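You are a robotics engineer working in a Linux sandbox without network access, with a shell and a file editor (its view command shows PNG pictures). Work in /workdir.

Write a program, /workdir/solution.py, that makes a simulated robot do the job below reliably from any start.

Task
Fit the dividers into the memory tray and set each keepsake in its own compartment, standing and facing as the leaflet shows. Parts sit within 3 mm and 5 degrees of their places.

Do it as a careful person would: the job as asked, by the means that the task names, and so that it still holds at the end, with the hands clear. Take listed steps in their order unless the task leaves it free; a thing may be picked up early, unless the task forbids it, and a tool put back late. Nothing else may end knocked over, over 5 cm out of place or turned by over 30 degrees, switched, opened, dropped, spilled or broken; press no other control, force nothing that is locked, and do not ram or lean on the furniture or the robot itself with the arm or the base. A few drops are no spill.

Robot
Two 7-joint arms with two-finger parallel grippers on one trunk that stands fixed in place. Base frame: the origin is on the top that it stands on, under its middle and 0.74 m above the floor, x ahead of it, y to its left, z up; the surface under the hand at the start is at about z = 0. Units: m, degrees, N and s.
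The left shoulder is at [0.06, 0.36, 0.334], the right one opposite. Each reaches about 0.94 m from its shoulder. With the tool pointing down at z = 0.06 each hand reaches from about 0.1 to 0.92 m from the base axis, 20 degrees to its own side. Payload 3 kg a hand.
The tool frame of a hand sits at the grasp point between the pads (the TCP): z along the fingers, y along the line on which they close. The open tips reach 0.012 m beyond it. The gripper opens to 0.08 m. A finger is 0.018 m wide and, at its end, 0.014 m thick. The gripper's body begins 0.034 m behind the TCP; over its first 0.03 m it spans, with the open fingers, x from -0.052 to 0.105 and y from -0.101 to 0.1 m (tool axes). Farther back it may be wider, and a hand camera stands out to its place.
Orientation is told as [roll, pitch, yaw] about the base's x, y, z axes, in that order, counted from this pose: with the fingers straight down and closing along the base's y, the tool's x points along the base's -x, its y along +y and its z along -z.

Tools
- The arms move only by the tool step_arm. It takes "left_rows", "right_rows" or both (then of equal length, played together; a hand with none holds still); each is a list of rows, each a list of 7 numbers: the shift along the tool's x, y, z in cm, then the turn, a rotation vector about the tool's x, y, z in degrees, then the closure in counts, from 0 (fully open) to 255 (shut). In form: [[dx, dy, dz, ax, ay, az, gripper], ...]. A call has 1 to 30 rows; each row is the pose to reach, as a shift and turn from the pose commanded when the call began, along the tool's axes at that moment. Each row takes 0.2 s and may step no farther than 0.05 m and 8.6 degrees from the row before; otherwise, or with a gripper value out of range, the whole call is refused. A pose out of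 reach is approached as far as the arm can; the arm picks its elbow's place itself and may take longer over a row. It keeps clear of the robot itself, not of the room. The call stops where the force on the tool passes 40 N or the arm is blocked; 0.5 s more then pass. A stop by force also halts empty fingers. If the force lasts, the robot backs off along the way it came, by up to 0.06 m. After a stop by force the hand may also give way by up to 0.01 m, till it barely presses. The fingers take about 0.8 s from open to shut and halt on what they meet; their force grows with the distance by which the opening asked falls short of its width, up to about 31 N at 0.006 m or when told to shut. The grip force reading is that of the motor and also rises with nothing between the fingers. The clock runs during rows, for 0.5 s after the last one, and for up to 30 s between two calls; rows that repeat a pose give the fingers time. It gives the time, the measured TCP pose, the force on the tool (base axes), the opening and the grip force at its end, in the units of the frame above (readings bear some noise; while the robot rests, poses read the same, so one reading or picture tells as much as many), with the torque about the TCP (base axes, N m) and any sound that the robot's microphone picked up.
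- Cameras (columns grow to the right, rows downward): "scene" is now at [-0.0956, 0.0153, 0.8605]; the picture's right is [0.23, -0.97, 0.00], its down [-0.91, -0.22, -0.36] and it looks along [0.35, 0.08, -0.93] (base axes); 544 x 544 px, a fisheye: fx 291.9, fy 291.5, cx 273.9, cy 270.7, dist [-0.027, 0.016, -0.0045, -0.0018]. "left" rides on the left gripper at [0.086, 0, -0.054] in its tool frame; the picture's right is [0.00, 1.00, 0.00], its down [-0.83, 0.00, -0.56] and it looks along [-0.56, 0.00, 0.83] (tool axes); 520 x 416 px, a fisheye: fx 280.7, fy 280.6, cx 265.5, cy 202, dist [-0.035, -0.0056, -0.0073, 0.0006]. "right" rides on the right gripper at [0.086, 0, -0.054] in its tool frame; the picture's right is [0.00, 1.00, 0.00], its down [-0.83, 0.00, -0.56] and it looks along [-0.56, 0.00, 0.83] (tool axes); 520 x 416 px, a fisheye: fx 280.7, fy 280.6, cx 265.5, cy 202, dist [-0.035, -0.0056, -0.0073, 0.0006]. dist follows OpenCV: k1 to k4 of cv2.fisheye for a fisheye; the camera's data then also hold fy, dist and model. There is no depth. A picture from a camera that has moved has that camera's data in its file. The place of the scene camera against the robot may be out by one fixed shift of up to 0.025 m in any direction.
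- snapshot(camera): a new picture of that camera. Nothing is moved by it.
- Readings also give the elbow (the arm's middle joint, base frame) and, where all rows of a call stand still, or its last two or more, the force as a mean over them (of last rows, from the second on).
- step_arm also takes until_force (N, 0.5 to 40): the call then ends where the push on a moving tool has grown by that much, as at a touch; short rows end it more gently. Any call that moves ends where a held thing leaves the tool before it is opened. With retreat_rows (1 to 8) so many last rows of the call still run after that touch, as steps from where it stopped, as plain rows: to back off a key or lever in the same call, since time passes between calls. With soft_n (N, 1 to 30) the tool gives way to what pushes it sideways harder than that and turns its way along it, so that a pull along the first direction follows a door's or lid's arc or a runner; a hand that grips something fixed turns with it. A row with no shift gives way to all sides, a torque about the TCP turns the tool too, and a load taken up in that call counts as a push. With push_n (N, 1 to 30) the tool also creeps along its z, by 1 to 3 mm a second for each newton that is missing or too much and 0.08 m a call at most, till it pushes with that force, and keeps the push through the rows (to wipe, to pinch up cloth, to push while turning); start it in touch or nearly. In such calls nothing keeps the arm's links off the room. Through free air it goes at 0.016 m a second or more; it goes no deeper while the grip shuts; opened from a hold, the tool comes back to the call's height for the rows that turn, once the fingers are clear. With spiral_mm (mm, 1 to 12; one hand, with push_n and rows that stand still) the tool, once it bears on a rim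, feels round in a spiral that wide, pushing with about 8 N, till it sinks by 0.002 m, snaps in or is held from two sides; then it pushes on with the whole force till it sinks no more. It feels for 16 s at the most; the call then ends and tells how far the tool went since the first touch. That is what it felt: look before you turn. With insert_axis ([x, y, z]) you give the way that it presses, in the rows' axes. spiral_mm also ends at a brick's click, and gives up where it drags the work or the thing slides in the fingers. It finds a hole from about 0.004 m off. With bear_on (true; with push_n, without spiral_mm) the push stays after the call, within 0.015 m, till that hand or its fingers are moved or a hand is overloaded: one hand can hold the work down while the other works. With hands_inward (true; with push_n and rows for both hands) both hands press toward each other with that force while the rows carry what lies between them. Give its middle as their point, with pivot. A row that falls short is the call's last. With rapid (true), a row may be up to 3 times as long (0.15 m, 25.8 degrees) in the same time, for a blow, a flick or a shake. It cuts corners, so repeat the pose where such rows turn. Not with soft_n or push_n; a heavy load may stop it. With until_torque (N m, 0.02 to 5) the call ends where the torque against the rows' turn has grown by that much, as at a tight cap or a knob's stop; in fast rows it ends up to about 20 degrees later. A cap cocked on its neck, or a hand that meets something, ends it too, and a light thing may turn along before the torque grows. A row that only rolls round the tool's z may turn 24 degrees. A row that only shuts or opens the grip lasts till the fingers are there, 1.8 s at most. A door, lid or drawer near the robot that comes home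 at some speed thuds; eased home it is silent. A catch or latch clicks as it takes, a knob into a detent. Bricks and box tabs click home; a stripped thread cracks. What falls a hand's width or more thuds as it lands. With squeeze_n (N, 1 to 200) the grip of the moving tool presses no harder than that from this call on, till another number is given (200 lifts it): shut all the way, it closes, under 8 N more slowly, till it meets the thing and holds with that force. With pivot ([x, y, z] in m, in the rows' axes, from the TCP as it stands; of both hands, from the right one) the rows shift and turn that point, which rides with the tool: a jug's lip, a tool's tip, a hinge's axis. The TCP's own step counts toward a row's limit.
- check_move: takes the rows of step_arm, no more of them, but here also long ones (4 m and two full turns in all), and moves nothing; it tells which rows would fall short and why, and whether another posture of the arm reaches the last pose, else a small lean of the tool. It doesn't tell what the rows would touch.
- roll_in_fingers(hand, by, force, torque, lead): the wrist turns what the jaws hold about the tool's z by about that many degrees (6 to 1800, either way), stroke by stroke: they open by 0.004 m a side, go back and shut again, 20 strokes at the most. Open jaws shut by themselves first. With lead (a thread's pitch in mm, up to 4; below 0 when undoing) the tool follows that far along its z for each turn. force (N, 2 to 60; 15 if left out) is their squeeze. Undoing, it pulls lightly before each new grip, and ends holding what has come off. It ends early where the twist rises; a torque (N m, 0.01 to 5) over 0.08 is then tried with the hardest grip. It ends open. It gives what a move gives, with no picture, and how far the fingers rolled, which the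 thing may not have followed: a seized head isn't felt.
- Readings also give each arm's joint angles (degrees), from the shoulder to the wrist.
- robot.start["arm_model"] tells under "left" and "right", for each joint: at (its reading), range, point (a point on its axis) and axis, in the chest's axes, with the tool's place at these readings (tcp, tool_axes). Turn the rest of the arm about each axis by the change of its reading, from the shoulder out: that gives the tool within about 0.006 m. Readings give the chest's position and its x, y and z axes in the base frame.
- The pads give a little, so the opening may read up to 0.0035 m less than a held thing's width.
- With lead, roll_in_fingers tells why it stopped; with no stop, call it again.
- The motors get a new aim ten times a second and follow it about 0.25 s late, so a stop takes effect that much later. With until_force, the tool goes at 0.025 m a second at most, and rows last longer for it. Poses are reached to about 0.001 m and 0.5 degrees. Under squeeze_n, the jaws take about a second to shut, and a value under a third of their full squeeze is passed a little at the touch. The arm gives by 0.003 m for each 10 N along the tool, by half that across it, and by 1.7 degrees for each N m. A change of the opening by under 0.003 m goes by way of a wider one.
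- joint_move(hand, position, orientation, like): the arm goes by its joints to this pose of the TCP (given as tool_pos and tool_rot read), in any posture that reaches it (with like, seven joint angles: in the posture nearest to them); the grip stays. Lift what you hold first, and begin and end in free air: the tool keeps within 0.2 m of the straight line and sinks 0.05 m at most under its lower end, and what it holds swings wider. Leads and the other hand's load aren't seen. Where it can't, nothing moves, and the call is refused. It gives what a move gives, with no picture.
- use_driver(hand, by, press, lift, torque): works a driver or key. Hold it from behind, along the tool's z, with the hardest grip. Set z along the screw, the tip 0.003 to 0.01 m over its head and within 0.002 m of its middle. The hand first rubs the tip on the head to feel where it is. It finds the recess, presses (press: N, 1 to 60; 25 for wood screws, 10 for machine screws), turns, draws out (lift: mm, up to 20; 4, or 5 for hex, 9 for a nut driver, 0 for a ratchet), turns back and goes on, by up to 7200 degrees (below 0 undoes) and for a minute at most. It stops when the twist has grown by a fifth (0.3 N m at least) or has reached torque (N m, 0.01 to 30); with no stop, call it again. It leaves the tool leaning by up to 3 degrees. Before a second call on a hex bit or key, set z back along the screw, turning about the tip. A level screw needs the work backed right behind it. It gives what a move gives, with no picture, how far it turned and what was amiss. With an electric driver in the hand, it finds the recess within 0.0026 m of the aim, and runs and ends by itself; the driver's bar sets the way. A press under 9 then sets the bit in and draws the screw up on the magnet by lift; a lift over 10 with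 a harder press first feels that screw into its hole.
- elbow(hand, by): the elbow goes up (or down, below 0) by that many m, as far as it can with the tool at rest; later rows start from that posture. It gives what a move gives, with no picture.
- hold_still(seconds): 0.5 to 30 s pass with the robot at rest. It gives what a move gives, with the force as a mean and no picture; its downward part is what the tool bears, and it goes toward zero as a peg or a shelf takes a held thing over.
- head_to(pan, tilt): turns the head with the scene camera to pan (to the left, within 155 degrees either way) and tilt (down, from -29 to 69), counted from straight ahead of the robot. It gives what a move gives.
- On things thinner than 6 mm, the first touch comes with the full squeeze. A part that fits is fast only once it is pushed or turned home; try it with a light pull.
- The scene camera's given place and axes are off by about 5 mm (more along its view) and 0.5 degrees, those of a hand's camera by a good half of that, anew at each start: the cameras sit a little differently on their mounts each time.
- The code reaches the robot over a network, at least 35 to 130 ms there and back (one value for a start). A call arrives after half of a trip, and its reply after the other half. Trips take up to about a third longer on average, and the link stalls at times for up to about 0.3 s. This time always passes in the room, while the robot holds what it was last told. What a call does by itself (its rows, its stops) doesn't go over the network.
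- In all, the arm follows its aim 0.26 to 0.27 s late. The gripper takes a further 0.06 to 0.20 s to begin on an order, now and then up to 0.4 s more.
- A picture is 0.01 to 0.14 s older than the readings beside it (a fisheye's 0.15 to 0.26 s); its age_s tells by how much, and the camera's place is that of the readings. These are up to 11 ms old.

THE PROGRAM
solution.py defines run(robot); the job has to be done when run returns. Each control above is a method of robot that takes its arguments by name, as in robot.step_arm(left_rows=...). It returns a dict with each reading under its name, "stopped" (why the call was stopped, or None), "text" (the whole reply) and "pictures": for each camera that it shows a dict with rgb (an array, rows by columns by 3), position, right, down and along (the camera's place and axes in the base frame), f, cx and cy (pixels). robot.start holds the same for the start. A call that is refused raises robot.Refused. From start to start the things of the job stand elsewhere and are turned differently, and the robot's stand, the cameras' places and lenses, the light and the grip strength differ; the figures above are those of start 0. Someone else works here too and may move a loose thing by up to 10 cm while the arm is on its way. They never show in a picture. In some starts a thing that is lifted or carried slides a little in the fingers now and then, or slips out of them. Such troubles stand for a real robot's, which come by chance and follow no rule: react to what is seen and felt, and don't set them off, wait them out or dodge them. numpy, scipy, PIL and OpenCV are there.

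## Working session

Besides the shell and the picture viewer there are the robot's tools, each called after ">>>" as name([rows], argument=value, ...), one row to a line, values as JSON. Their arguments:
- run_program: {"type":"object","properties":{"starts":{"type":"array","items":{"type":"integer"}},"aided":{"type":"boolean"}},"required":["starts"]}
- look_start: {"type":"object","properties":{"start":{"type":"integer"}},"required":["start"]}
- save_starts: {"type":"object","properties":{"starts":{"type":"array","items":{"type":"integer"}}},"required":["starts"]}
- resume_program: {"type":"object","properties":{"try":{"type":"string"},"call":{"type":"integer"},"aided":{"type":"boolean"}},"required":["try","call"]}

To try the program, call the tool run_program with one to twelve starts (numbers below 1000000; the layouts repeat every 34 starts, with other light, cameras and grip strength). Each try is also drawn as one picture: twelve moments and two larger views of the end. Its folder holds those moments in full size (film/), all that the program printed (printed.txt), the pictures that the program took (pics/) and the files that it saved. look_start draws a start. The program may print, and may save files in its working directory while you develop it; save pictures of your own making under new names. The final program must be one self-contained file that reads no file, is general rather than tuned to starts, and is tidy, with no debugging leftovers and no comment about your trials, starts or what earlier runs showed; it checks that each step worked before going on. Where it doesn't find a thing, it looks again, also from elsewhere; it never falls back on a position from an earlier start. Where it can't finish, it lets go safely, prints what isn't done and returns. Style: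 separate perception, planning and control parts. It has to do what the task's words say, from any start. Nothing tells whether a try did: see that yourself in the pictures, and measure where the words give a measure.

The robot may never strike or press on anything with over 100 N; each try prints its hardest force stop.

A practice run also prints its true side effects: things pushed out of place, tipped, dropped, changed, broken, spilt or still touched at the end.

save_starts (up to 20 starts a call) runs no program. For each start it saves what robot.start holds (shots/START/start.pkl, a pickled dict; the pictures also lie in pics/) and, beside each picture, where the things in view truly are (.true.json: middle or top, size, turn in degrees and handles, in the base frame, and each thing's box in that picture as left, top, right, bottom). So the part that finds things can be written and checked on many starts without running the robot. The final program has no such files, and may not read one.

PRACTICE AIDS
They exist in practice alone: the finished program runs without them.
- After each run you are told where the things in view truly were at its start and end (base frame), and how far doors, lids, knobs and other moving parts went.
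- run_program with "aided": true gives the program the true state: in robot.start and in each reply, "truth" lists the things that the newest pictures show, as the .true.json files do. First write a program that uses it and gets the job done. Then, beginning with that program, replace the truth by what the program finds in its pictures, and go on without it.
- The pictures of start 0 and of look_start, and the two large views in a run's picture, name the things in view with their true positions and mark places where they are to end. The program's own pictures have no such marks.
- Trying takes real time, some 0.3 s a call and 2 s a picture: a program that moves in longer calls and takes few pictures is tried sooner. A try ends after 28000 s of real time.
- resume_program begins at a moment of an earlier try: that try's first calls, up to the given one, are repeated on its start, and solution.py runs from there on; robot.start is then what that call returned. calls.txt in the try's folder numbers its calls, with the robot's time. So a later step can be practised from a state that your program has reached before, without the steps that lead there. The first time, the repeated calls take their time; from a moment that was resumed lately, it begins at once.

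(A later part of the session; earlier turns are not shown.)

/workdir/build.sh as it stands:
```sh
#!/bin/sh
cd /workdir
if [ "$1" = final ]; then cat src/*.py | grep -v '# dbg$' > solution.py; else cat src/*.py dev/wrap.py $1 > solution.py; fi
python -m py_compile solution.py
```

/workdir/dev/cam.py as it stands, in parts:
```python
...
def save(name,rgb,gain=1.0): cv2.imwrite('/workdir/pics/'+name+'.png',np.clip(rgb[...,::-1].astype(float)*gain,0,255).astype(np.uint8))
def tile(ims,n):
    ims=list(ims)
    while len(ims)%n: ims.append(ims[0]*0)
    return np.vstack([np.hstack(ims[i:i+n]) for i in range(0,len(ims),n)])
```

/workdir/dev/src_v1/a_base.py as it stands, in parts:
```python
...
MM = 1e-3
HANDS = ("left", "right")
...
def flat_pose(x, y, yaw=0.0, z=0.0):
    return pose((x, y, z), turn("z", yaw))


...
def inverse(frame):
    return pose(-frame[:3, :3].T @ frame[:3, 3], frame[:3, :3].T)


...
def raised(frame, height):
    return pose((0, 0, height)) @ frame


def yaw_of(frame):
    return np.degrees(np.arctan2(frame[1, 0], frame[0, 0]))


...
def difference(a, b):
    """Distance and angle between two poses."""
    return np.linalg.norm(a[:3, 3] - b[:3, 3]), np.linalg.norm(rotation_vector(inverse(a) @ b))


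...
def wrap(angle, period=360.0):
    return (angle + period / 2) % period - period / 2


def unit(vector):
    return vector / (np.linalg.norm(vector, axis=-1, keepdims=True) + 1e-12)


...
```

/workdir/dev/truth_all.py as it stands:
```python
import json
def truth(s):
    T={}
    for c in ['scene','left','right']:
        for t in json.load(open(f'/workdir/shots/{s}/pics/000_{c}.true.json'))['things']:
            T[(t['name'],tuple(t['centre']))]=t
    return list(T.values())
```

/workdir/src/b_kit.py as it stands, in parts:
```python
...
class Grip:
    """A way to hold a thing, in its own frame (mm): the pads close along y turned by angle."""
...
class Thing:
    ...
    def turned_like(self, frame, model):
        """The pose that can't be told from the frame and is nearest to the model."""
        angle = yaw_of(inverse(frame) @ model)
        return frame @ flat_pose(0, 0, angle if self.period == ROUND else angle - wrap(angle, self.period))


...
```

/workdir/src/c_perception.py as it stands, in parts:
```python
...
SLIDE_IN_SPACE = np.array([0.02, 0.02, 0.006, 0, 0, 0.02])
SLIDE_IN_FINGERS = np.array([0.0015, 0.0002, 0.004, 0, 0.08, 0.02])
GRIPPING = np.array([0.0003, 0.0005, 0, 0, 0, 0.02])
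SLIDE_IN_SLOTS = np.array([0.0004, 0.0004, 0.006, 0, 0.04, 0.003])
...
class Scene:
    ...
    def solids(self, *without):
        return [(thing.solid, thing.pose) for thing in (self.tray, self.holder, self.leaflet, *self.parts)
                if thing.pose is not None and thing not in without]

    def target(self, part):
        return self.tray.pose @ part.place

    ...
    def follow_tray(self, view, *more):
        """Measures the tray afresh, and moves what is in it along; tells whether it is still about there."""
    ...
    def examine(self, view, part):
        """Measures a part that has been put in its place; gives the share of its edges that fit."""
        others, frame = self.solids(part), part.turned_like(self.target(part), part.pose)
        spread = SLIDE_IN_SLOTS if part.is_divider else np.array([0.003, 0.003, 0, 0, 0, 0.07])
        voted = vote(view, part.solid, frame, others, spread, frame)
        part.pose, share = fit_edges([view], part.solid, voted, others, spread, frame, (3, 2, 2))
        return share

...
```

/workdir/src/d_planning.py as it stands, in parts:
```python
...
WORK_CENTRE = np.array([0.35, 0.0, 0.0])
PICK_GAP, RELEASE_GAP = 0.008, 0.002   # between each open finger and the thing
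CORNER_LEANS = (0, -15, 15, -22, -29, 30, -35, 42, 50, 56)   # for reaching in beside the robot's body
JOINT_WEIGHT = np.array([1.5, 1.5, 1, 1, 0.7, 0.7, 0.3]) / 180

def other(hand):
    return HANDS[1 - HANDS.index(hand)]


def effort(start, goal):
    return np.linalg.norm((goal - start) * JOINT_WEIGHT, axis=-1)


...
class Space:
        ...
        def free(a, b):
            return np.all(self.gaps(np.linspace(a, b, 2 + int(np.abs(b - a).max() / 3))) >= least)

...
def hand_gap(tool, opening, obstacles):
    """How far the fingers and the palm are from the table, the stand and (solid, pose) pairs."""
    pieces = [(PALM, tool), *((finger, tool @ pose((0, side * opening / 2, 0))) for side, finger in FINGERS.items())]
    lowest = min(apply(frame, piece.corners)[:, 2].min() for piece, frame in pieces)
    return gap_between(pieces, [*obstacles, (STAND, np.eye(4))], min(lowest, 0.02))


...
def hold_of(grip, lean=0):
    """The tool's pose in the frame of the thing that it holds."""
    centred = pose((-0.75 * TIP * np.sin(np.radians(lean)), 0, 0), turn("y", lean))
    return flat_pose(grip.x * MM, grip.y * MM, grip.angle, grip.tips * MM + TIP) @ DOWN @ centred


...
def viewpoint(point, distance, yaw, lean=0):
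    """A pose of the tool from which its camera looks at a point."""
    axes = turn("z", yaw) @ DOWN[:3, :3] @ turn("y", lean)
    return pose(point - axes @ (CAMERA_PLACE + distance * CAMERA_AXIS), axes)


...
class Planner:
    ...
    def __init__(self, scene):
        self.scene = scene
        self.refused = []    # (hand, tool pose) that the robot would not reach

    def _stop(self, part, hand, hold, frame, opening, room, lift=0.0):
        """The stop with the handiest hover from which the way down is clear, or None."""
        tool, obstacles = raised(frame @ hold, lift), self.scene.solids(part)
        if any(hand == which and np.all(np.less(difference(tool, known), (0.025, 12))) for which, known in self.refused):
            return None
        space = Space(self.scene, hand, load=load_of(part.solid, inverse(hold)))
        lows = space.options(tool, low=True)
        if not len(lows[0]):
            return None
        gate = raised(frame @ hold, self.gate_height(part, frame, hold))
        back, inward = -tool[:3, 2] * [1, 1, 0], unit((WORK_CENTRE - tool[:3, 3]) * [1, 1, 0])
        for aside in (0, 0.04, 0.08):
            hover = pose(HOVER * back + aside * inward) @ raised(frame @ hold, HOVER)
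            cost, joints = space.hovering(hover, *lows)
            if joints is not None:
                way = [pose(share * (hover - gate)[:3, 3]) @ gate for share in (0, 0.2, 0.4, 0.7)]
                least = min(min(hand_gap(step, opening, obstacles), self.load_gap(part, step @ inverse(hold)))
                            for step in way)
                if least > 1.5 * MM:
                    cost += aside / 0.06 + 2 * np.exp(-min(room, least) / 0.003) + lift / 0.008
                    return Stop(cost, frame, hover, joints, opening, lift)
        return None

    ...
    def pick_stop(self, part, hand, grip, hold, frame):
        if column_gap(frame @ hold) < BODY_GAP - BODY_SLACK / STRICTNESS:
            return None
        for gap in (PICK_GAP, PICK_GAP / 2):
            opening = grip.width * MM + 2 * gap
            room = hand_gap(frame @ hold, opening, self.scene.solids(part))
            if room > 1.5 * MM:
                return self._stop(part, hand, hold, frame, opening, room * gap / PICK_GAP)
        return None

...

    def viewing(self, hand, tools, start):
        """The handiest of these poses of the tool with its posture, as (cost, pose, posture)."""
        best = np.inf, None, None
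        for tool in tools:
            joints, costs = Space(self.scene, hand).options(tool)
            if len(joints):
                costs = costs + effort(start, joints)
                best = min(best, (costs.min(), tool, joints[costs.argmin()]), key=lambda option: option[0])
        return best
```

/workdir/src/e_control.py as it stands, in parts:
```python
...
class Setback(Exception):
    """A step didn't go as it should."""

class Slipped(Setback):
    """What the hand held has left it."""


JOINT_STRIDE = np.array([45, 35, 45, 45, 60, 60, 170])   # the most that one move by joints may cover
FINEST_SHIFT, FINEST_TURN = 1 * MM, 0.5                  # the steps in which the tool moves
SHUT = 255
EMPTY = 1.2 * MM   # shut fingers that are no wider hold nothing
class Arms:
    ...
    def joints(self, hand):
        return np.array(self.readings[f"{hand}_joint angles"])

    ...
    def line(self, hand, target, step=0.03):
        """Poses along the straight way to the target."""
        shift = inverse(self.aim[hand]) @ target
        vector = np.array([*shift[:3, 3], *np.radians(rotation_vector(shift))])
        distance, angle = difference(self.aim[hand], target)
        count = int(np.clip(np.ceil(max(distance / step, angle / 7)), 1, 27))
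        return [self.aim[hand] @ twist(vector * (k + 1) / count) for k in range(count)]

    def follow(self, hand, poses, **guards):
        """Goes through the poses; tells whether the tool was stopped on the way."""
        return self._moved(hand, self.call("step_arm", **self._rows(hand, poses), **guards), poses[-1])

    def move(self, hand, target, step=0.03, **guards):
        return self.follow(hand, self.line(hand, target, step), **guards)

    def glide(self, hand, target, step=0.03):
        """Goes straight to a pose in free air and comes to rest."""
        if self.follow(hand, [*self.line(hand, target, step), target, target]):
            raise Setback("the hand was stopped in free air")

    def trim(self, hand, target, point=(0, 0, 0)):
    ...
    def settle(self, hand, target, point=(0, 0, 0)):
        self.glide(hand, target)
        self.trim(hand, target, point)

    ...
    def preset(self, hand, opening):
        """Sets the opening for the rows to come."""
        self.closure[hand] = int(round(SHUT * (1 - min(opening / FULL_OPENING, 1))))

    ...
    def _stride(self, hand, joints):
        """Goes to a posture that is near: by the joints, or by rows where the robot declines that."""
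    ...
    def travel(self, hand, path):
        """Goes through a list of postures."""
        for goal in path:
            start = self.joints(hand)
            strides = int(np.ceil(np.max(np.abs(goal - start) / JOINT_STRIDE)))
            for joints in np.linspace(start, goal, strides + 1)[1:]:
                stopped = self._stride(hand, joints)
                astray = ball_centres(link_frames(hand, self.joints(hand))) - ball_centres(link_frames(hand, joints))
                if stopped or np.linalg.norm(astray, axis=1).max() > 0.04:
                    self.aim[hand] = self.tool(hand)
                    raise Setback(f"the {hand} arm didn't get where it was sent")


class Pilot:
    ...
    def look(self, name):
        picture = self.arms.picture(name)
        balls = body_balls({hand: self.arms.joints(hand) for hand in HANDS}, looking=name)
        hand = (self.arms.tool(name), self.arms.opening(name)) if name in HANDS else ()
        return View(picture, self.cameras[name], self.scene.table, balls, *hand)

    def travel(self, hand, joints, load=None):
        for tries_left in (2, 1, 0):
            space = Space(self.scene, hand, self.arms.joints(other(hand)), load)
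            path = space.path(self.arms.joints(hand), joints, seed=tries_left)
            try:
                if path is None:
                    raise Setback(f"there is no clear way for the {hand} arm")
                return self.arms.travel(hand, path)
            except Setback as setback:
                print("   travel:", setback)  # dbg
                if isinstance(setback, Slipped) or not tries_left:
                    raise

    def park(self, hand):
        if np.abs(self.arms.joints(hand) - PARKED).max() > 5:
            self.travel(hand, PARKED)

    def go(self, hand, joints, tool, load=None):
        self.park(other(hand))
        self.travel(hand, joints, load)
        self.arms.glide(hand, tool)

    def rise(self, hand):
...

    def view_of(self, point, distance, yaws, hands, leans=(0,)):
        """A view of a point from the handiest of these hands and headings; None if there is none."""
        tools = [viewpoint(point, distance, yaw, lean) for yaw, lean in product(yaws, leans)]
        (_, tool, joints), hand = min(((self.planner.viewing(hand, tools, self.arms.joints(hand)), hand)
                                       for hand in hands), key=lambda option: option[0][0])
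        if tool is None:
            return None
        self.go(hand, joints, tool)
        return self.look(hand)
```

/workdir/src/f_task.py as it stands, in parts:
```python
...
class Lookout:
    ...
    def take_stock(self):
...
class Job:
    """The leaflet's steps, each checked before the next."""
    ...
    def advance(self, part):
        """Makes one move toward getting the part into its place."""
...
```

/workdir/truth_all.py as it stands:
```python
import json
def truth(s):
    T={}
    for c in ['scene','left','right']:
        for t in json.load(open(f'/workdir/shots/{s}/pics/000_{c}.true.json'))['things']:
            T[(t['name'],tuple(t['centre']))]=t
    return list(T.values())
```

View /workdir/pics/m.png

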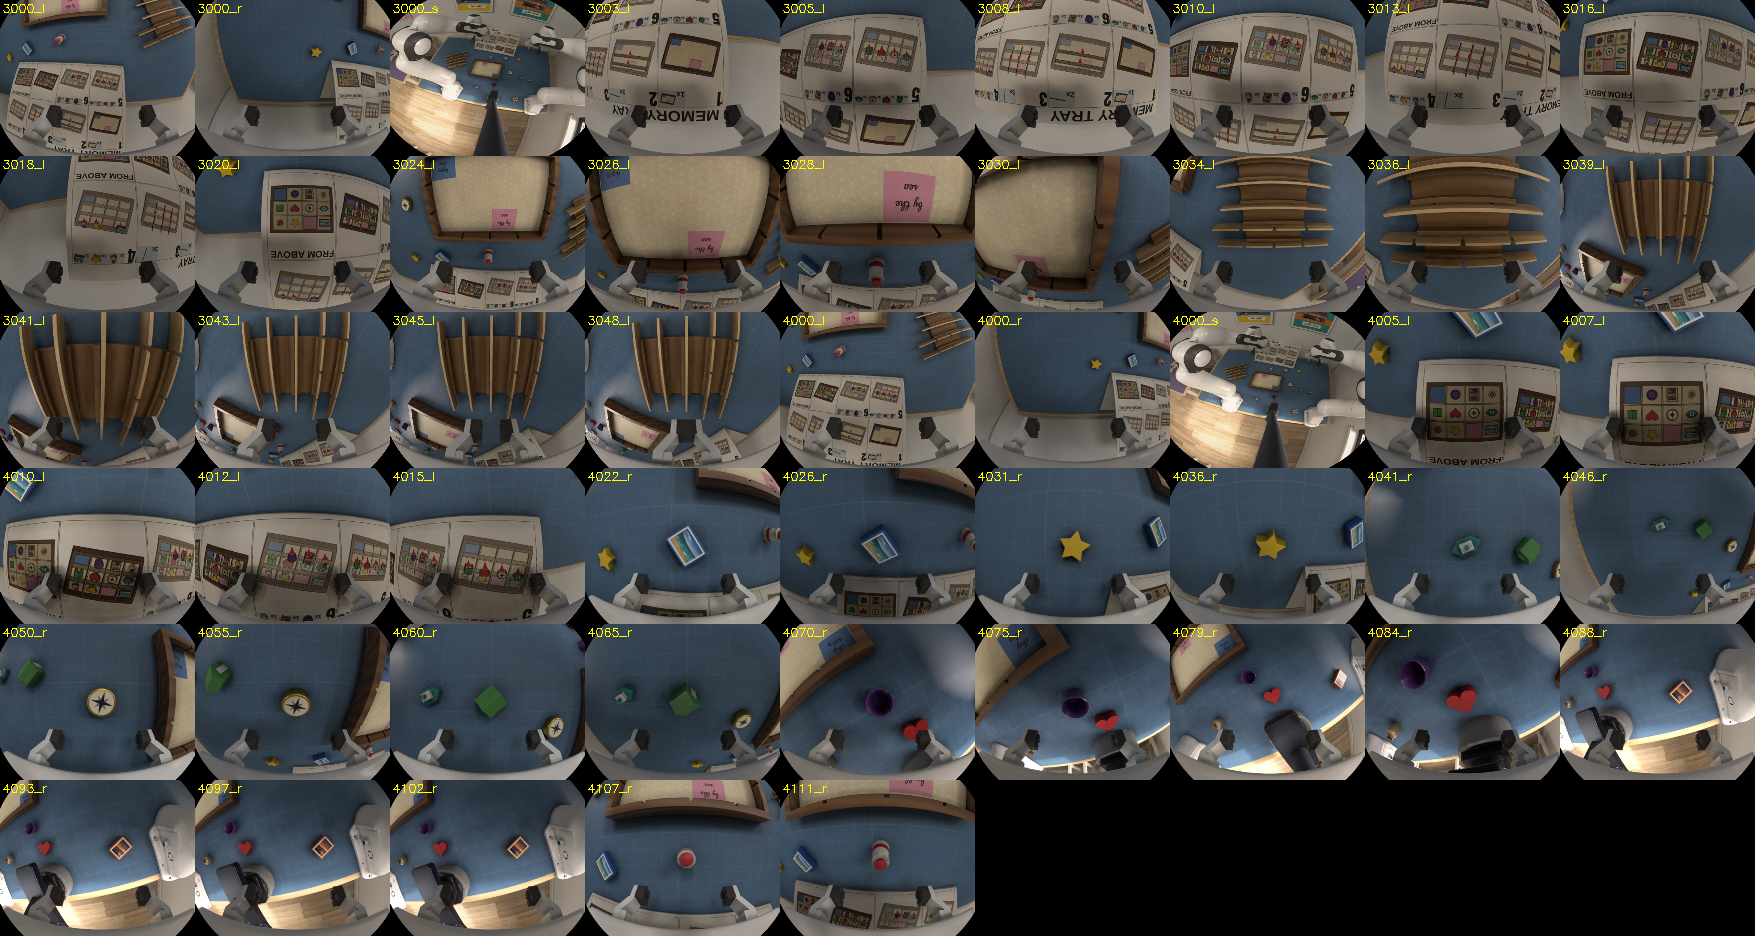

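```bash
cd /workdir; export OMP_NUM_THREADS=1; python - <<'E'
exec(open('/workdir/dev/load.py').read())
from PIL import Image
ims=[]
for f in ('runs/004_start0/pics/007_left','runs/003_start0/pics/020_left'):
    j=json.load(open(f+'.json')); rgb=np.array(Image.open(f+'.png').convert('RGB'))
    K=np.array([[j['f'],0,j['cx']],[0,j['fy'],j['cy']],[0,0,1]]); Z=3
    N=np.array([[j['f']*Z,0,450],[0,j['f']*Z,300 if '004' in f else 700],[0,0,1]])
    m=cv2.fisheye.initUndistortRectifyMap(K,np.array(j['dist']),np.eye(3),N,(900,900),cv2.CV_32FC1)
    im=cv2.remap(np.clip(rgb*1.6,0,255).astype(np.uint8),*m,cv2.INTER_CUBIC); ims.append(im); np.save('/tmp/lf%d.npy'%len(ims),im)
save('m',tile(ims,2))
E
```

```text
(no output)
```

View /workdir/pics/m.png

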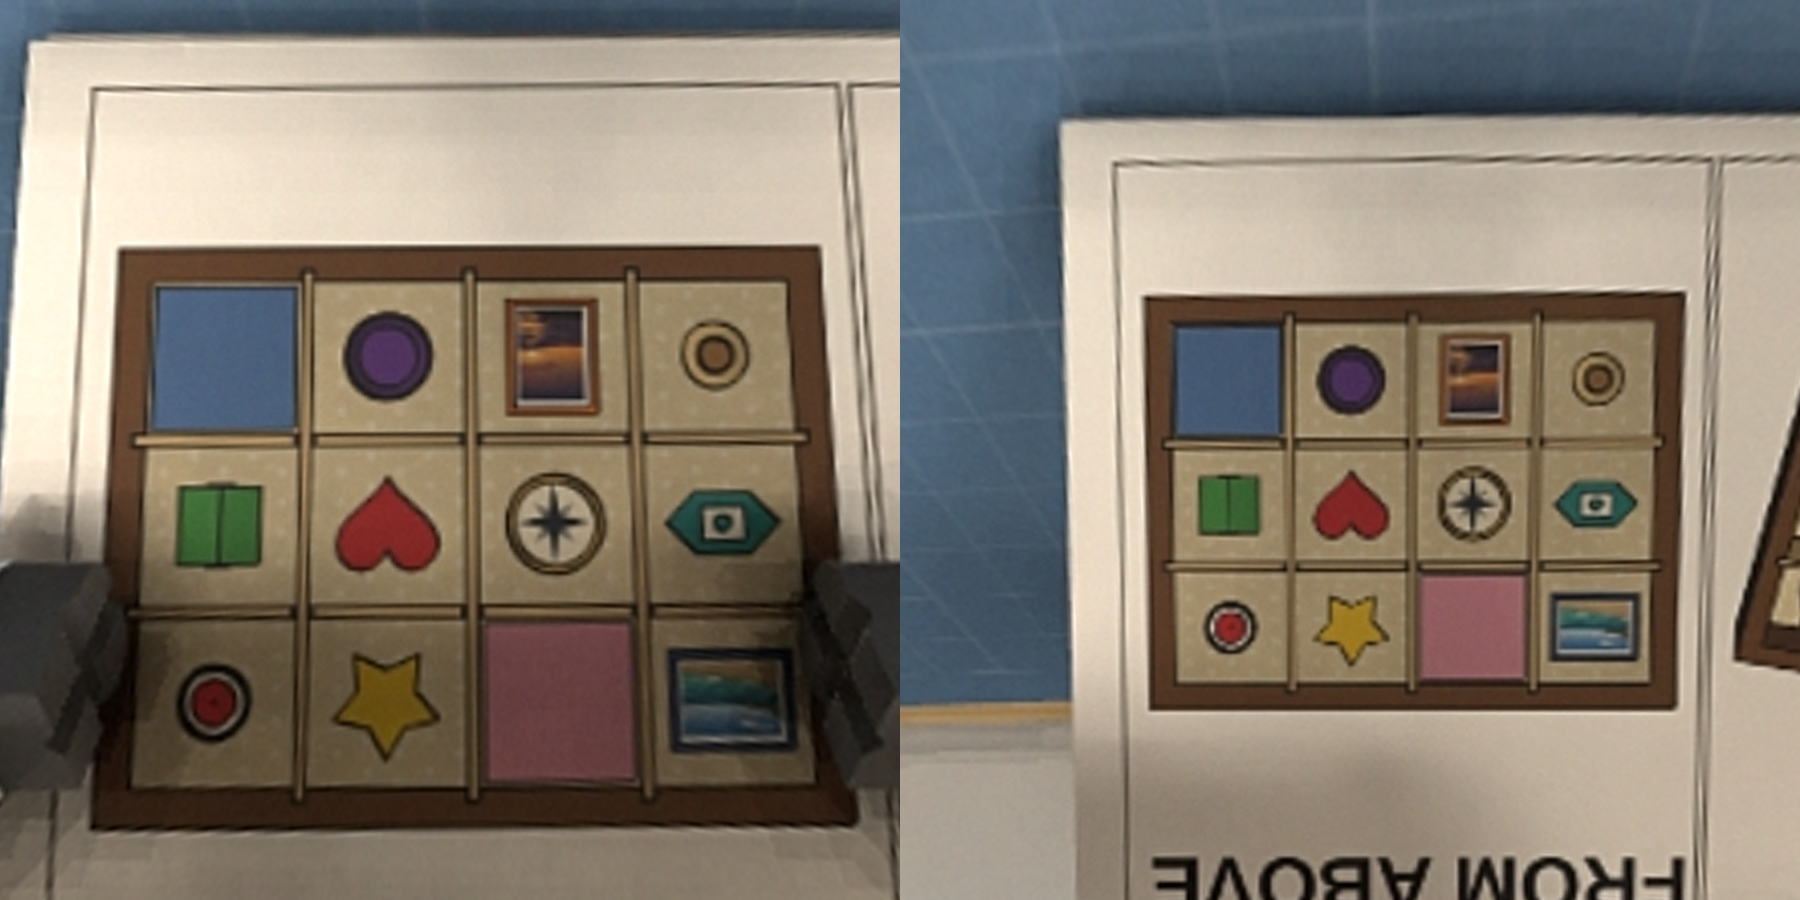

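```bash
cd /workdir; export OMP_NUM_THREADS=1; python - <<'E'
def edit(p,*pairs):
    s=open(p).read()
    for a,b in pairs:
        assert s.count(a)==1,(p,a)
        s=s.replace(a,b)
    open(p,'w').write(s)
edit('src/e_control.py',
('''class Slipped(Setback):
    """What the hand held has left it."""
''','''class Slipped(Setback):
    """What the hand held has left it."""


class Bumped(Setback):
    """The arm has met something where it should have been free."""
'''),
('''            raise Setback("the hand was stopped in free air")
''','''            raise Bumped("the hand was stopped in free air")

    def feel(self, hand, target, step, force):
        """Goes toward a pose till the tool meets something; a touch counts only if it is felt twice."""
        return all(self.move(hand, target, pace, until_force=force) for pace in (step, step / 2))
'''),
('''                stopped = self._stride(hand, joints)
                astray''','''                if self._stride(hand, joints):
                    raise Bumped(f"the {hand} arm met something on its way")
                astray'''),
('if stopped or np.linalg.norm(astray','if np.linalg.norm(astray'),
('''            except Setback as setback:
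                print("   travel:", setback)  # dbg
                if isinstance(setback, Slipped) or not tries_left:
                    raise
''','''            except Setback as setback:
                print("   travel:", setback)  # dbg
                if isinstance(setback, (Slipped, Bumped)) or not tries_left:
                    raise
'''),
('''        self.park(other(hand))
        self.travel(hand, joints, load)
        self.arms.glide(hand, tool)
''','''        """Takes the tool to a pose, with the other arm out of the way; a pose that fails isn't planned again."""
        self.park(other(hand))
        try:
            if difference(self.arms.tool(hand), tool) > (0.005, 0) or effort(self.arms.joints(hand), joints) > 0.1:
                self.travel(hand, joints, load)
            self.arms.glide(hand, tool)
        except Setback as setback:
            if not isinstance(setback, Slipped):
                self.planner.refused.append((hand, tool))
            raise
'''.replace("if difference(self.arms.tool(hand), tool) > (0.005, 0) or effort(self.arms.joints(hand), joints) > 0.1:\n                self.travel(hand, joints, load)","self.travel(hand, joints, load)")),
('''        if tool is None:
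            return None
        self.go(hand, joints, tool)
        return self.look(hand)
''','''        if tool is None:
            return None
        self.go(hand, joints, tool)
        return self.look(hand)
'''),
('''        for goal in path:
            start = self.joints(hand)
            strides = int(np.ceil(np.max(np.abs(goal - start) / JOINT_STRIDE)))
''','''        for goal in path:
            start = self.joints(hand)
            strides = int(np.ceil(np.max((np.abs(goal - start) - 2) / JOINT_STRIDE)))
'''),
('''    def view_of(self, point, distance, yaws, hands, leans=(0,)):
        """A view of a point from the handiest of these hands and headings; None if there is none."""
        tools = [viewpoint(point, distance, yaw, lean) for yaw, lean in product(yaws, leans)]
        (_, tool, joints), hand = min(((self.planner.viewing(hand, tools, self.arms.joints(hand)), hand)
                                       for hand in hands), key=lambda option: option[0][0])
        if tool is None:
            return None
        self.go(hand, joints, tool)
        return self.look(hand)
''','''    def view_of(self, point, distance, yaws, hands, leans=(0,)):
        """A view of a point from the handiest of these hands and headings; None if there is none."""
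        tools = [viewpoint(point, distance, yaw, lean) for yaw, lean in product(yaws, leans)]
        for _ in range(3):
            (cost, tool, joints), hand = min(((self.planner.viewing(hand, tools, self.arms.joints(hand)), hand)
                                              for hand in hands), key=lambda option: option[0][0])
            if cost > 7:
                break
            try:
                self.go(hand, joints, tool)
                return self.look(hand)
            except Setback as setback:
                print("   view:", setback)  # dbg
                if isinstance(setback, Bumped):
                    break
        return None
'''))
edit('src/d_planning.py',
('''        self.refused = []    # (hand, tool pose) that the robot would not reach
''','''        self.refused = []    # (hand, tool pose) that the robot would not reach

    def is_refused(self, hand, tool):
        return any(hand == which and np.all(np.less(difference(tool, known), (0.006, 6)))
                   for which, known in self.refused)
'''),
('''        if any(hand == which and np.all(np.less(difference(tool, known), (0.025, 12))) for which, known in self.refused):
            return None
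''','''        if self.is_refused(hand, tool):
            return None
'''),
('''            if joints is not None:
                way =''','''            if joints is not None and not self.is_refused(hand, hover):
                way ='''),
('''            if len(joints):
                costs = costs + effort''','''            if len(joints) and not self.is_refused(hand, tool):
                costs = costs + effort'''),
('''    def viewing(self''','''    def nudging(self, part, joints):
        """The hand, its hold and its stop for pressing on the top of a part that stands in its compartment."""
        ways = []
        for lean in (0, -15, 15, -30, 30):
            for hand, angle in product(HANDS, range(0, 360, 45)):
                hold = hold_of(Grip(0, part.solid.high[2] / MM, angle), lean)
                room = hand_gap(part.pose @ hold, NUDGE_OPENING, self.scene.solids(part))
                if room > 3 * MM and (stop := self._stop(part, hand, hold, part.pose, NUDGE_OPENING, room)):
                    ways.append((stop.cost + abs(lean) / 10 + effort(joints[hand], stop.joints), hand, hold, stop))
            if ways and min(way[0] for way in ways) < 5:
                break
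        return min(ways, key=lambda way: way[0])[1:] if ways else None

    def viewing(self'''),
('PICK_GAP, RELEASE_GAP = 0.008, 0.002   # between each open finger and the thing\n','PICK_GAP, RELEASE_GAP = 0.008, 0.002   # between each open finger and the thing\nNUDGE_OPENING = 0.008\n'),
('for gap in (PICK_GAP, PICK_GAP / 2):','for gap in (PICK_GAP, PICK_GAP / 2, PICK_GAP / 3):'),
)
edit('src/c_perception.py',
('SLIDE_IN_FINGERS = np.array([0.0015, 0.0002','SLIDE_IN_FINGERS = np.array([0.0002, 0.0002'),
('GRIPPING = np.array([0.0003,','GRIPPING = np.array([0.0001,'),
)
E
cat > dev/x13.py <<'E'


def _run(robot):
    job = Job(robot); arms, pilot, scene, planner = job.arms, job.pilot, job.scene, job.planner
    job.lookout.take_stock()
    rng = np.random.default_rng(1)
    for name in NAMES_TO_TRY[int(abs(robot.start["left_tool_pos"][0]) * 1e4) % 1]:
        part = [p for p in scene.parts if p.name == name][0]
        for _ in range(3):
            if not part.fitted: job.advance(part)
        part.fitted = False
        hand, hold, stop = planner.nudging(part, {h: arms.joints(h) for h in HANDS})
        arms.preset(hand, NUDGE_OPENING); pilot.go(hand, stop.joints, stop.hover)
        view = pilot.look(hand); scene.follow_tray(view); scene.examine(view, part)
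        for mode, press in (("push", 3), ("pos", 1), ("push", 6), ("pos", 2), ("push", 3), ("pos", 1)):
            tgt = scene.target(part); before = part.pose
            err = inverse(tgt) @ part.turned_like(before, tgt)
            goal = tgt if np.linalg.norm(err[:2, 3]) > 0.002 else tgt @ flat_pose(*unit(rng.normal(size=2)) * 0.0035, rng.choice([-5, 5]))
            shift = goal @ inverse(part.turned_like(before, goal))
            tool = part.turned_like(before, stop.frame) @ hold
            arms.settle(hand, raised(tool, 0.004))
            st = arms.move(hand, raised(tool, -0.004), 0.0008, until_force=2)
            z = (arms.tool(hand)[2, 3] - tool[2, 3]) * 1000; f0 = arms.readings[hand + "_force"]
            here = arms.aim[hand]
            if mode == "push":
                arms.follow(hand, [here, here, *arms.line(hand, shift @ here, 0.001), shift @ here], push_n=press)
            else:
                here = raised(here, -press * MM); arms.follow(hand, [here, here])
                arms.follow(hand, [*arms.line(hand, shift @ here, 0.001), shift @ here])
            f1 = arms.readings[hand + "_force"]; moved = (arms.tool(hand) - here)[:3, 3] * 1000
            arms.move(hand, raised(arms.aim[hand], 0.01), 0.003); arms.glide(hand, stop.hover)
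            t0 = scene.tray.pose
            view = pilot.look(hand); scene.follow_tray(view); sh = scene.examine(view, part)
            after = part.turned_like(part.pose, before)
            print("NUDGE", name, mode, press, st, round(z, 1), f0, f1, "asked", ((shift @ before - before)[:2, 3] * 1000).round(1), round(yaw_of(shift), 1), "tool", moved.round(1), "got", ((after - before)[:2, 3] * 1000).round(1), round(wrap(yaw_of(after) - yaw_of(before)), 1), "tray", ((scene.tray.pose - t0)[:2, 3] * 1000).round(1), round(sh, 2))
        part.fitted = True
NAMES_TO_TRY = [["beach photo", "star", "compass", "pail"]]
E
./build.sh dev/x13.py
```

```text
(no output)
```

>>> run_program(starts=[22], aided=true)

```text
start 22: the program ran to its end; ended at 535 s after 363 calls; force stops 0; side effects: none; picture: runs/019_start22/film.png
truly, at the start (base frame, m): memory tray middle [0.273, 0.044, 0.017], turned -174.0 degrees; long divider middle [0.352, 0.311, 0.018], turned -77.0 degrees; long divider middle [0.393, 0.321, 0.018], turned -77.0 degrees; short divider middle [0.229, 0.281, 0.018], turned -77.0 degrees; short divider middle [0.27, 0.291, 0.018], turned -77.0 degrees; short divider middle [0.311, 0.301, 0.018], turned -77.0 degrees; beach photo block middle [0.542, -0.222, 0.009], turned -19.0 degrees; yellow star middle [0.239, -0.349, 0.008], turned 131.0 degrees; toy lighthouse middle [0.459, 0.002, 0.023], turned 86.0 degrees; toy boat middle [0.34, -0.27, 0.015], turned -115.0 degrees; brass compass middle [0.474, -0.107, 0.008], turned -162.0 degrees; heart keepsake middle [0.381, -0.347, 0.008], turned 92.0 degrees; toy beach hut middle [0.22, -0.269, 0.017], turned -175.0 degrees; sand bottle middle [0.249, -0.208, 0.021], turned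 -18.0 degrees; sunset photo block middle [0.222, -0.142, 0.009], turned -64.0 degrees; toy pail middle [0.458, -0.443, 0.014], turned 111.0 degrees
truly, at the end (base frame, m): memory tray middle [0.273, 0.044, 0.017], turned -174.0 degrees; long divider middle [0.352, 0.311, 0.018], turned -77.0 degrees; long divider middle [0.393, 0.321, 0.018], turned -77.0 degrees; short divider middle [0.229, 0.281, 0.018], turned -77.0 degrees; short divider middle [0.27, 0.291, 0.018], turned -77.0 degrees; short divider middle [0.311, 0.301, 0.018], turned -77.0 degrees; beach photo block middle [0.372, -0.008, 0.018], turned -174.0 degrees; yellow star middle [0.251, -0.022, 0.018], turned -102.0 degrees; toy lighthouse middle [0.459, 0.002, 0.023], turned 86.0 degrees; toy boat middle [0.34, -0.27, 0.015], turned -115.0 degrees; brass compass middle [0.303, 0.049, 0.018], turned -174.0 degrees; heart keepsake middle [0.381, -0.347, 0.008], turned 92.0 degrees; toy beach hut middle [0.22, -0.269, 0.017], turned -175.0 degrees; sand bottle middle [0.249, -0.208, 0.021], turned -18.0 degrees; sunset photo block middle [0.222, -0.142, 0.009], turned -64.0 degrees; toy pail middle [0.234, 0.101, 0.023], turned 160.0 degrees
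[363] NUDGE pail pos 1 True -0.6 [-1.2, 0.5, 0.1] [-0.9, -0.7, 3.3] asked [2.4 1.9] 0.0 tool [3.1 1.9 0.9] got [1.9 0.9] 0.0 tray [-0.2  0.3] 0.76 | real 428 {'head_to': 1, 'joint_move': 59, 'snapshot': 81, 'step_arm': 213, 'check_move': 4, 'hold_still': 1}
```

```bash
cd /workdir; grep NUDGE runs/019_start22/notes.txt; wc -l src/*.py; cat dev/x13.py
```

```text
[83] NUDGE beach photo push 3 True -1.0 [-0.5, 0.4, 0.8] [0.4, 0.7, 2.9] asked [-0.3 -3.2] -5.1 tool [-0.4 -3.7  0. ] got [-0.3 -3.5] -5.4 tray [ 0.3 -0.1] 0.89
[91] NUDGE beach photo pos 1 True -0.9 [-0.4, 0.2, 0.3] [-1.5, -0.7, 2.8] asked [1.3 3.6] 5.3 tool [1.  2.  0.5] got [0.7 2.5] 5.4 tray [-0.   0.1] 0.94
[98] NUDGE beach photo push 6 True -1.1 [0.5, -1.0, 0.3] [-1.8, -0.2, 7.0] asked [ 3.6 -0.5] -5.1 tool [ 2.9 -0.7 -0.1] got [ 2.3 -0.1] -3.8 tray [-0.1 -0. ] 0.9
[106] NUDGE beach photo pos 2 True -1.1 [0.8, 1.7, 0.7] [1.3, 0.3, 4.0] asked [-1.9  1.2] 3.7 tool [-0.8  0.4  2.1] got [-2.   0.8] 2.7 tray [-0.1 -0.2] 0.85
[113] NUDGE beach photo push 3 True -1.2 [1.1, 0.8, 0.0] [0.2, -1.9, 2.4] asked [-2.6  2.5] -4.0 tool [-2.5  1.9  0.2] got [-2.7  3. ] -3.1 tray [-0.   0.2] 0.89
[121] NUDGE beach photo pos 1 True -1.3 [0.0, -0.3, 0.6] [-0.3, 1.3, 3.2] asked [ 2.7 -2.6] 4.1 tool [ 2.5 -3.2  1.1] got [ 2.5 -3. ] 3.8 tray [ 0.2 -0. ] 0.93
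[165] NUDGE star push 3 True -0.9 [-0.3, 0.2, 1.3] [0.7, -0.2, 4.9] asked [-1.9 -3.7] -5.0 tool [-1.2 -3.1  0.1] got [-1.8 -2.2] -4.5 tray [-0.4  0.2] 0.82
[173] NUDGE star pos 1 True -0.7 [0.3, 0.6, 0.8] [-1.2, -1.5, 2.0] asked [2.  1.2] 4.5 tool [2.7 1.4 0.9] got [2.4 1.4] 4.2 tray [ 0.2 -0.1] 0.84
[180] NUDGE star push 6 True -0.8 [0.2, 0.3, -0.1] [-0.5, 2.7, 6.0] asked [ 0.  -3.8] 5.3 tool [ 0.3 -3.   0. ] got [-0.1 -3.3] 4.9 tray [-0.3 -0. ] 0.86
[188] NUDGE star pos 2 True -0.7 [0.1, 0.0, 0.6] [0.9, -1.4, 2.4] asked [-0.4  2.9] -4.6 tool [-1.2  2.8  2. ] got [-1.4  3.4] -4.5 tray [-0.   0.1] 0.83
[195] NUDGE star push 3 True -0.8 [-0.1, 0.2, 0.0] [-0.4, -0.9, 2.3] asked [1.7 3. ] -5.1 tool [2.5 2.6 0.2] got [2.9 2.9] -4.8 tray [ 0.5 -0.1] 0.82
[203] NUDGE star pos 1 True -0.8 [-0.2, 0.0, 0.3] [-0.5, 1.4, 3.1] asked [-1.5 -3.4] 4.6 tool [-1.3 -3.9  1.1] got [-1.2 -3.6] 4.3 tray [ 0.  -0.1] 0.84
[245] NUDGE compass push 3 True -1.2 [-1.0, -0.1, 0.0] [0.1, 1.2, 2.4] asked [-3.5 -0.3] -5.1 tool [-3.7 -0.3  0. ] got [-4.5 -0.3] -5.2 tray [0.1 0. ] 0.95
[253] NUDGE compass pos 1 True -1.5 [0.1, -0.2, 0.2] [-1.3, 1.0, 3.8] asked [4.5 0.7] 5.1 tool [4.9 0.7 1.2] got [5.1 1. ] 5.3 tray [0.2 0.1] 0.94
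[260] NUDGE compass push 6 True -1.3 [0.6, 0.5, 0.3] [-0.6, -1.6, 4.6] asked [2.9 1.2] -5.2 tool [ 2.5  1.8 -0.2] got [2.3 1.4] -5.4 tray [-0.1 -0.1] 0.96
[268] NUDGE compass pos 2 True -1.4 [-0.2, -0.7, 0.0] [1.0, 0.3, 4.3] asked [-2.7 -1.7] 5.2 tool [-2.8 -1.   2.2] got [-3.1 -1.6] 5.4 tray [ 0.1 -0. ] 0.95
[275] NUDGE compass push 3 True -1.3 [0.4, 0.0, 0.4] [0.9, -0.7, 3.9] asked [-0.1  3.3] -5.3 tool [-0.6  3.7 -0.1] got [-0.7  3.7] -5.2 tray [0.1 0.1] 0.96
[283] NUDGE compass pos 1 True -1.4 [-0.4, -0.4, 0.8] [0.4, -0.1, 0.1] asked [ 1.3 -3.7] 4.9 tool [ 1.9 -4.   1.1] got [ 1.1 -2.6] 4.9 tray [0.  0.1] 0.92
[325] NUDGE pail push 3 True -0.6 [-0.5, -0.5, 0.5] [2.0, 0.0, 1.7] asked [-2.   3.2] 0.0 tool [-2.4  3.  -0.1] got [-2.6  3.2] 0.0 tray [-0.   0.1] 0.79
[333] NUDGE pail pos 1 True -0.6 [-0.5, 0.0, -0.2] [-0.8, 0.5, 2.7] asked [ 2.1 -3. ] 0.0 tool [ 1.9 -2.1  1. ] got [ 1.8 -2.5] 0.0 tray [-0.2 -0.1] 0.74
[340] NUDGE pail push 6 True -0.8 [-0.2, -0.4, -0.5] [-2.2, -0.6, 6.8] asked [3.6 0.1] 0.0 tool [2.6 0.6 0.1] got [ 3.2 -0.2] 0.0 tray [ 0.2 -0. ] 0.79
[348] NUDGE pail pos 2 True -0.6 [-0.1, 0.2, -0.5] [0.3, -0.5, 5.2] asked [-2.9 -0.5] 0.0 tool [-2.5  0.4  1.9] got [-2.7 -0.9] 0.0 tray [-0.2  0. ] 0.8
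[355] NUDGE pail push 3 True -0.7 [0.4, 0.2, 0.5] [0.8, 0.9, 2.5] asked [-2.5 -2.3] -0.0 tool [-2.1 -1.7  0. ] got [-2.5 -1.6] 0.0 tray [ 0.1 -0.1] 0.73
[363] NUDGE pail pos 1 True -0.6 [-1.2, 0.5, 0.1] [-0.9, -0.7, 3.3] asked [2.4 1.9] 0.0 tool [3.1 1.9 0.9] got [1.9 0.9] 0.0 tray [-0.2  0.3] 0.76
  177 src/a_base.py
  175 src/b_kit.py
  106 src/b_robot.py
  546 src/c_perception.py
  374 src/d_planning.py
  233 src/e_control.py
  264 src/f_task.py
 1875 total


def _run(robot):
    job = Job(robot); arms, pilot, scene, planner = job.arms, job.pilot, job.scene, job.planner
    job.lookout.take_stock()
    rng = np.random.default_rng(1)
    for name in NAMES_TO_TRY[int(abs(robot.start["left_tool_pos"][0]) * 1e4) % 1]:
        part = [p for p in scene.parts if p.name == name][0]
        for _ in range(3):
            if not part.fitted: job.advance(part)
        part.fitted = False
        hand, hold, stop = planner.nudging(part, {h: arms.joints(h) for h in HANDS})
        arms.preset(hand, NUDGE_OPENING); pilot.go(hand, stop.joints, stop.hover)
        view = pilot.look(hand); scene.follow_tray(view); scene.examine(view, part)
        for mode, press in (("push", 3), ("pos", 1), ("push", 6), ("pos", 2), ("push", 3), ("pos", 1)):
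            tgt = scene.target(part); before = part.pose
            err = inverse(tgt) @ part.turned_like(before, tgt)
            goal = tgt if np.linalg.norm(err[:2, 3]) > 0.002 else tgt @ flat_pose(*unit(rng.normal(size=2)) * 0.0035, rng.choice([-5, 5]))
            shift = goal @ inverse(part.turned_like(before, goal))
            tool = part.turned_like(before, stop.frame) @ hold
            arms.settle(hand, raised(tool, 0.004))
            st = arms.move(hand, raised(tool, -0.004), 0.0008, until_force=2)
            z = (arms.tool(hand)[2, 3] - tool[2, 3]) * 1000; f0 = arms.readings[hand + "_force"]
            here = arms.aim[hand]
            if mode == "push":
                arms.follow(hand, [here, here, *arms.line(hand, shift @ here, 0.001), shift @ here], push_n=press)
            else:
                here = raised(here, -press * MM); arms.follow(hand, [here, here])
                arms.follow(hand, [*arms.line(hand, shift @ here, 0.001), shift @ here])
            f1 = arms.readings[hand + "_force"]; moved = (arms.tool(hand) - here)[:3, 3] * 1000
            arms.move(hand, raised(arms.aim[hand], 0.01), 0.003); arms.glide(hand, stop.hover)
            t0 = scene.tray.pose
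            view = pilot.look(hand); scene.follow_tray(view); sh = scene.examine(view, part)
            after = part.turned_like(part.pose, before)
            print("NUDGE", name, mode, press, st, round(z, 1), f0, f1, "asked", ((shift @ before - before)[:2, 3] * 1000).round(1), round(yaw_of(shift), 1), "tool", moved.round(1), "got", ((after - before)[:2, 3] * 1000).round(1), round(wrap(yaw_of(after) - yaw_of(before)), 1), "tray", ((scene.tray.pose - t0)[:2, 3] * 1000).round(1), round(sh, 2))
        part.fitted = True
NAMES_TO_TRY = [["beach photo", "star", "compass", "pail"]]
```

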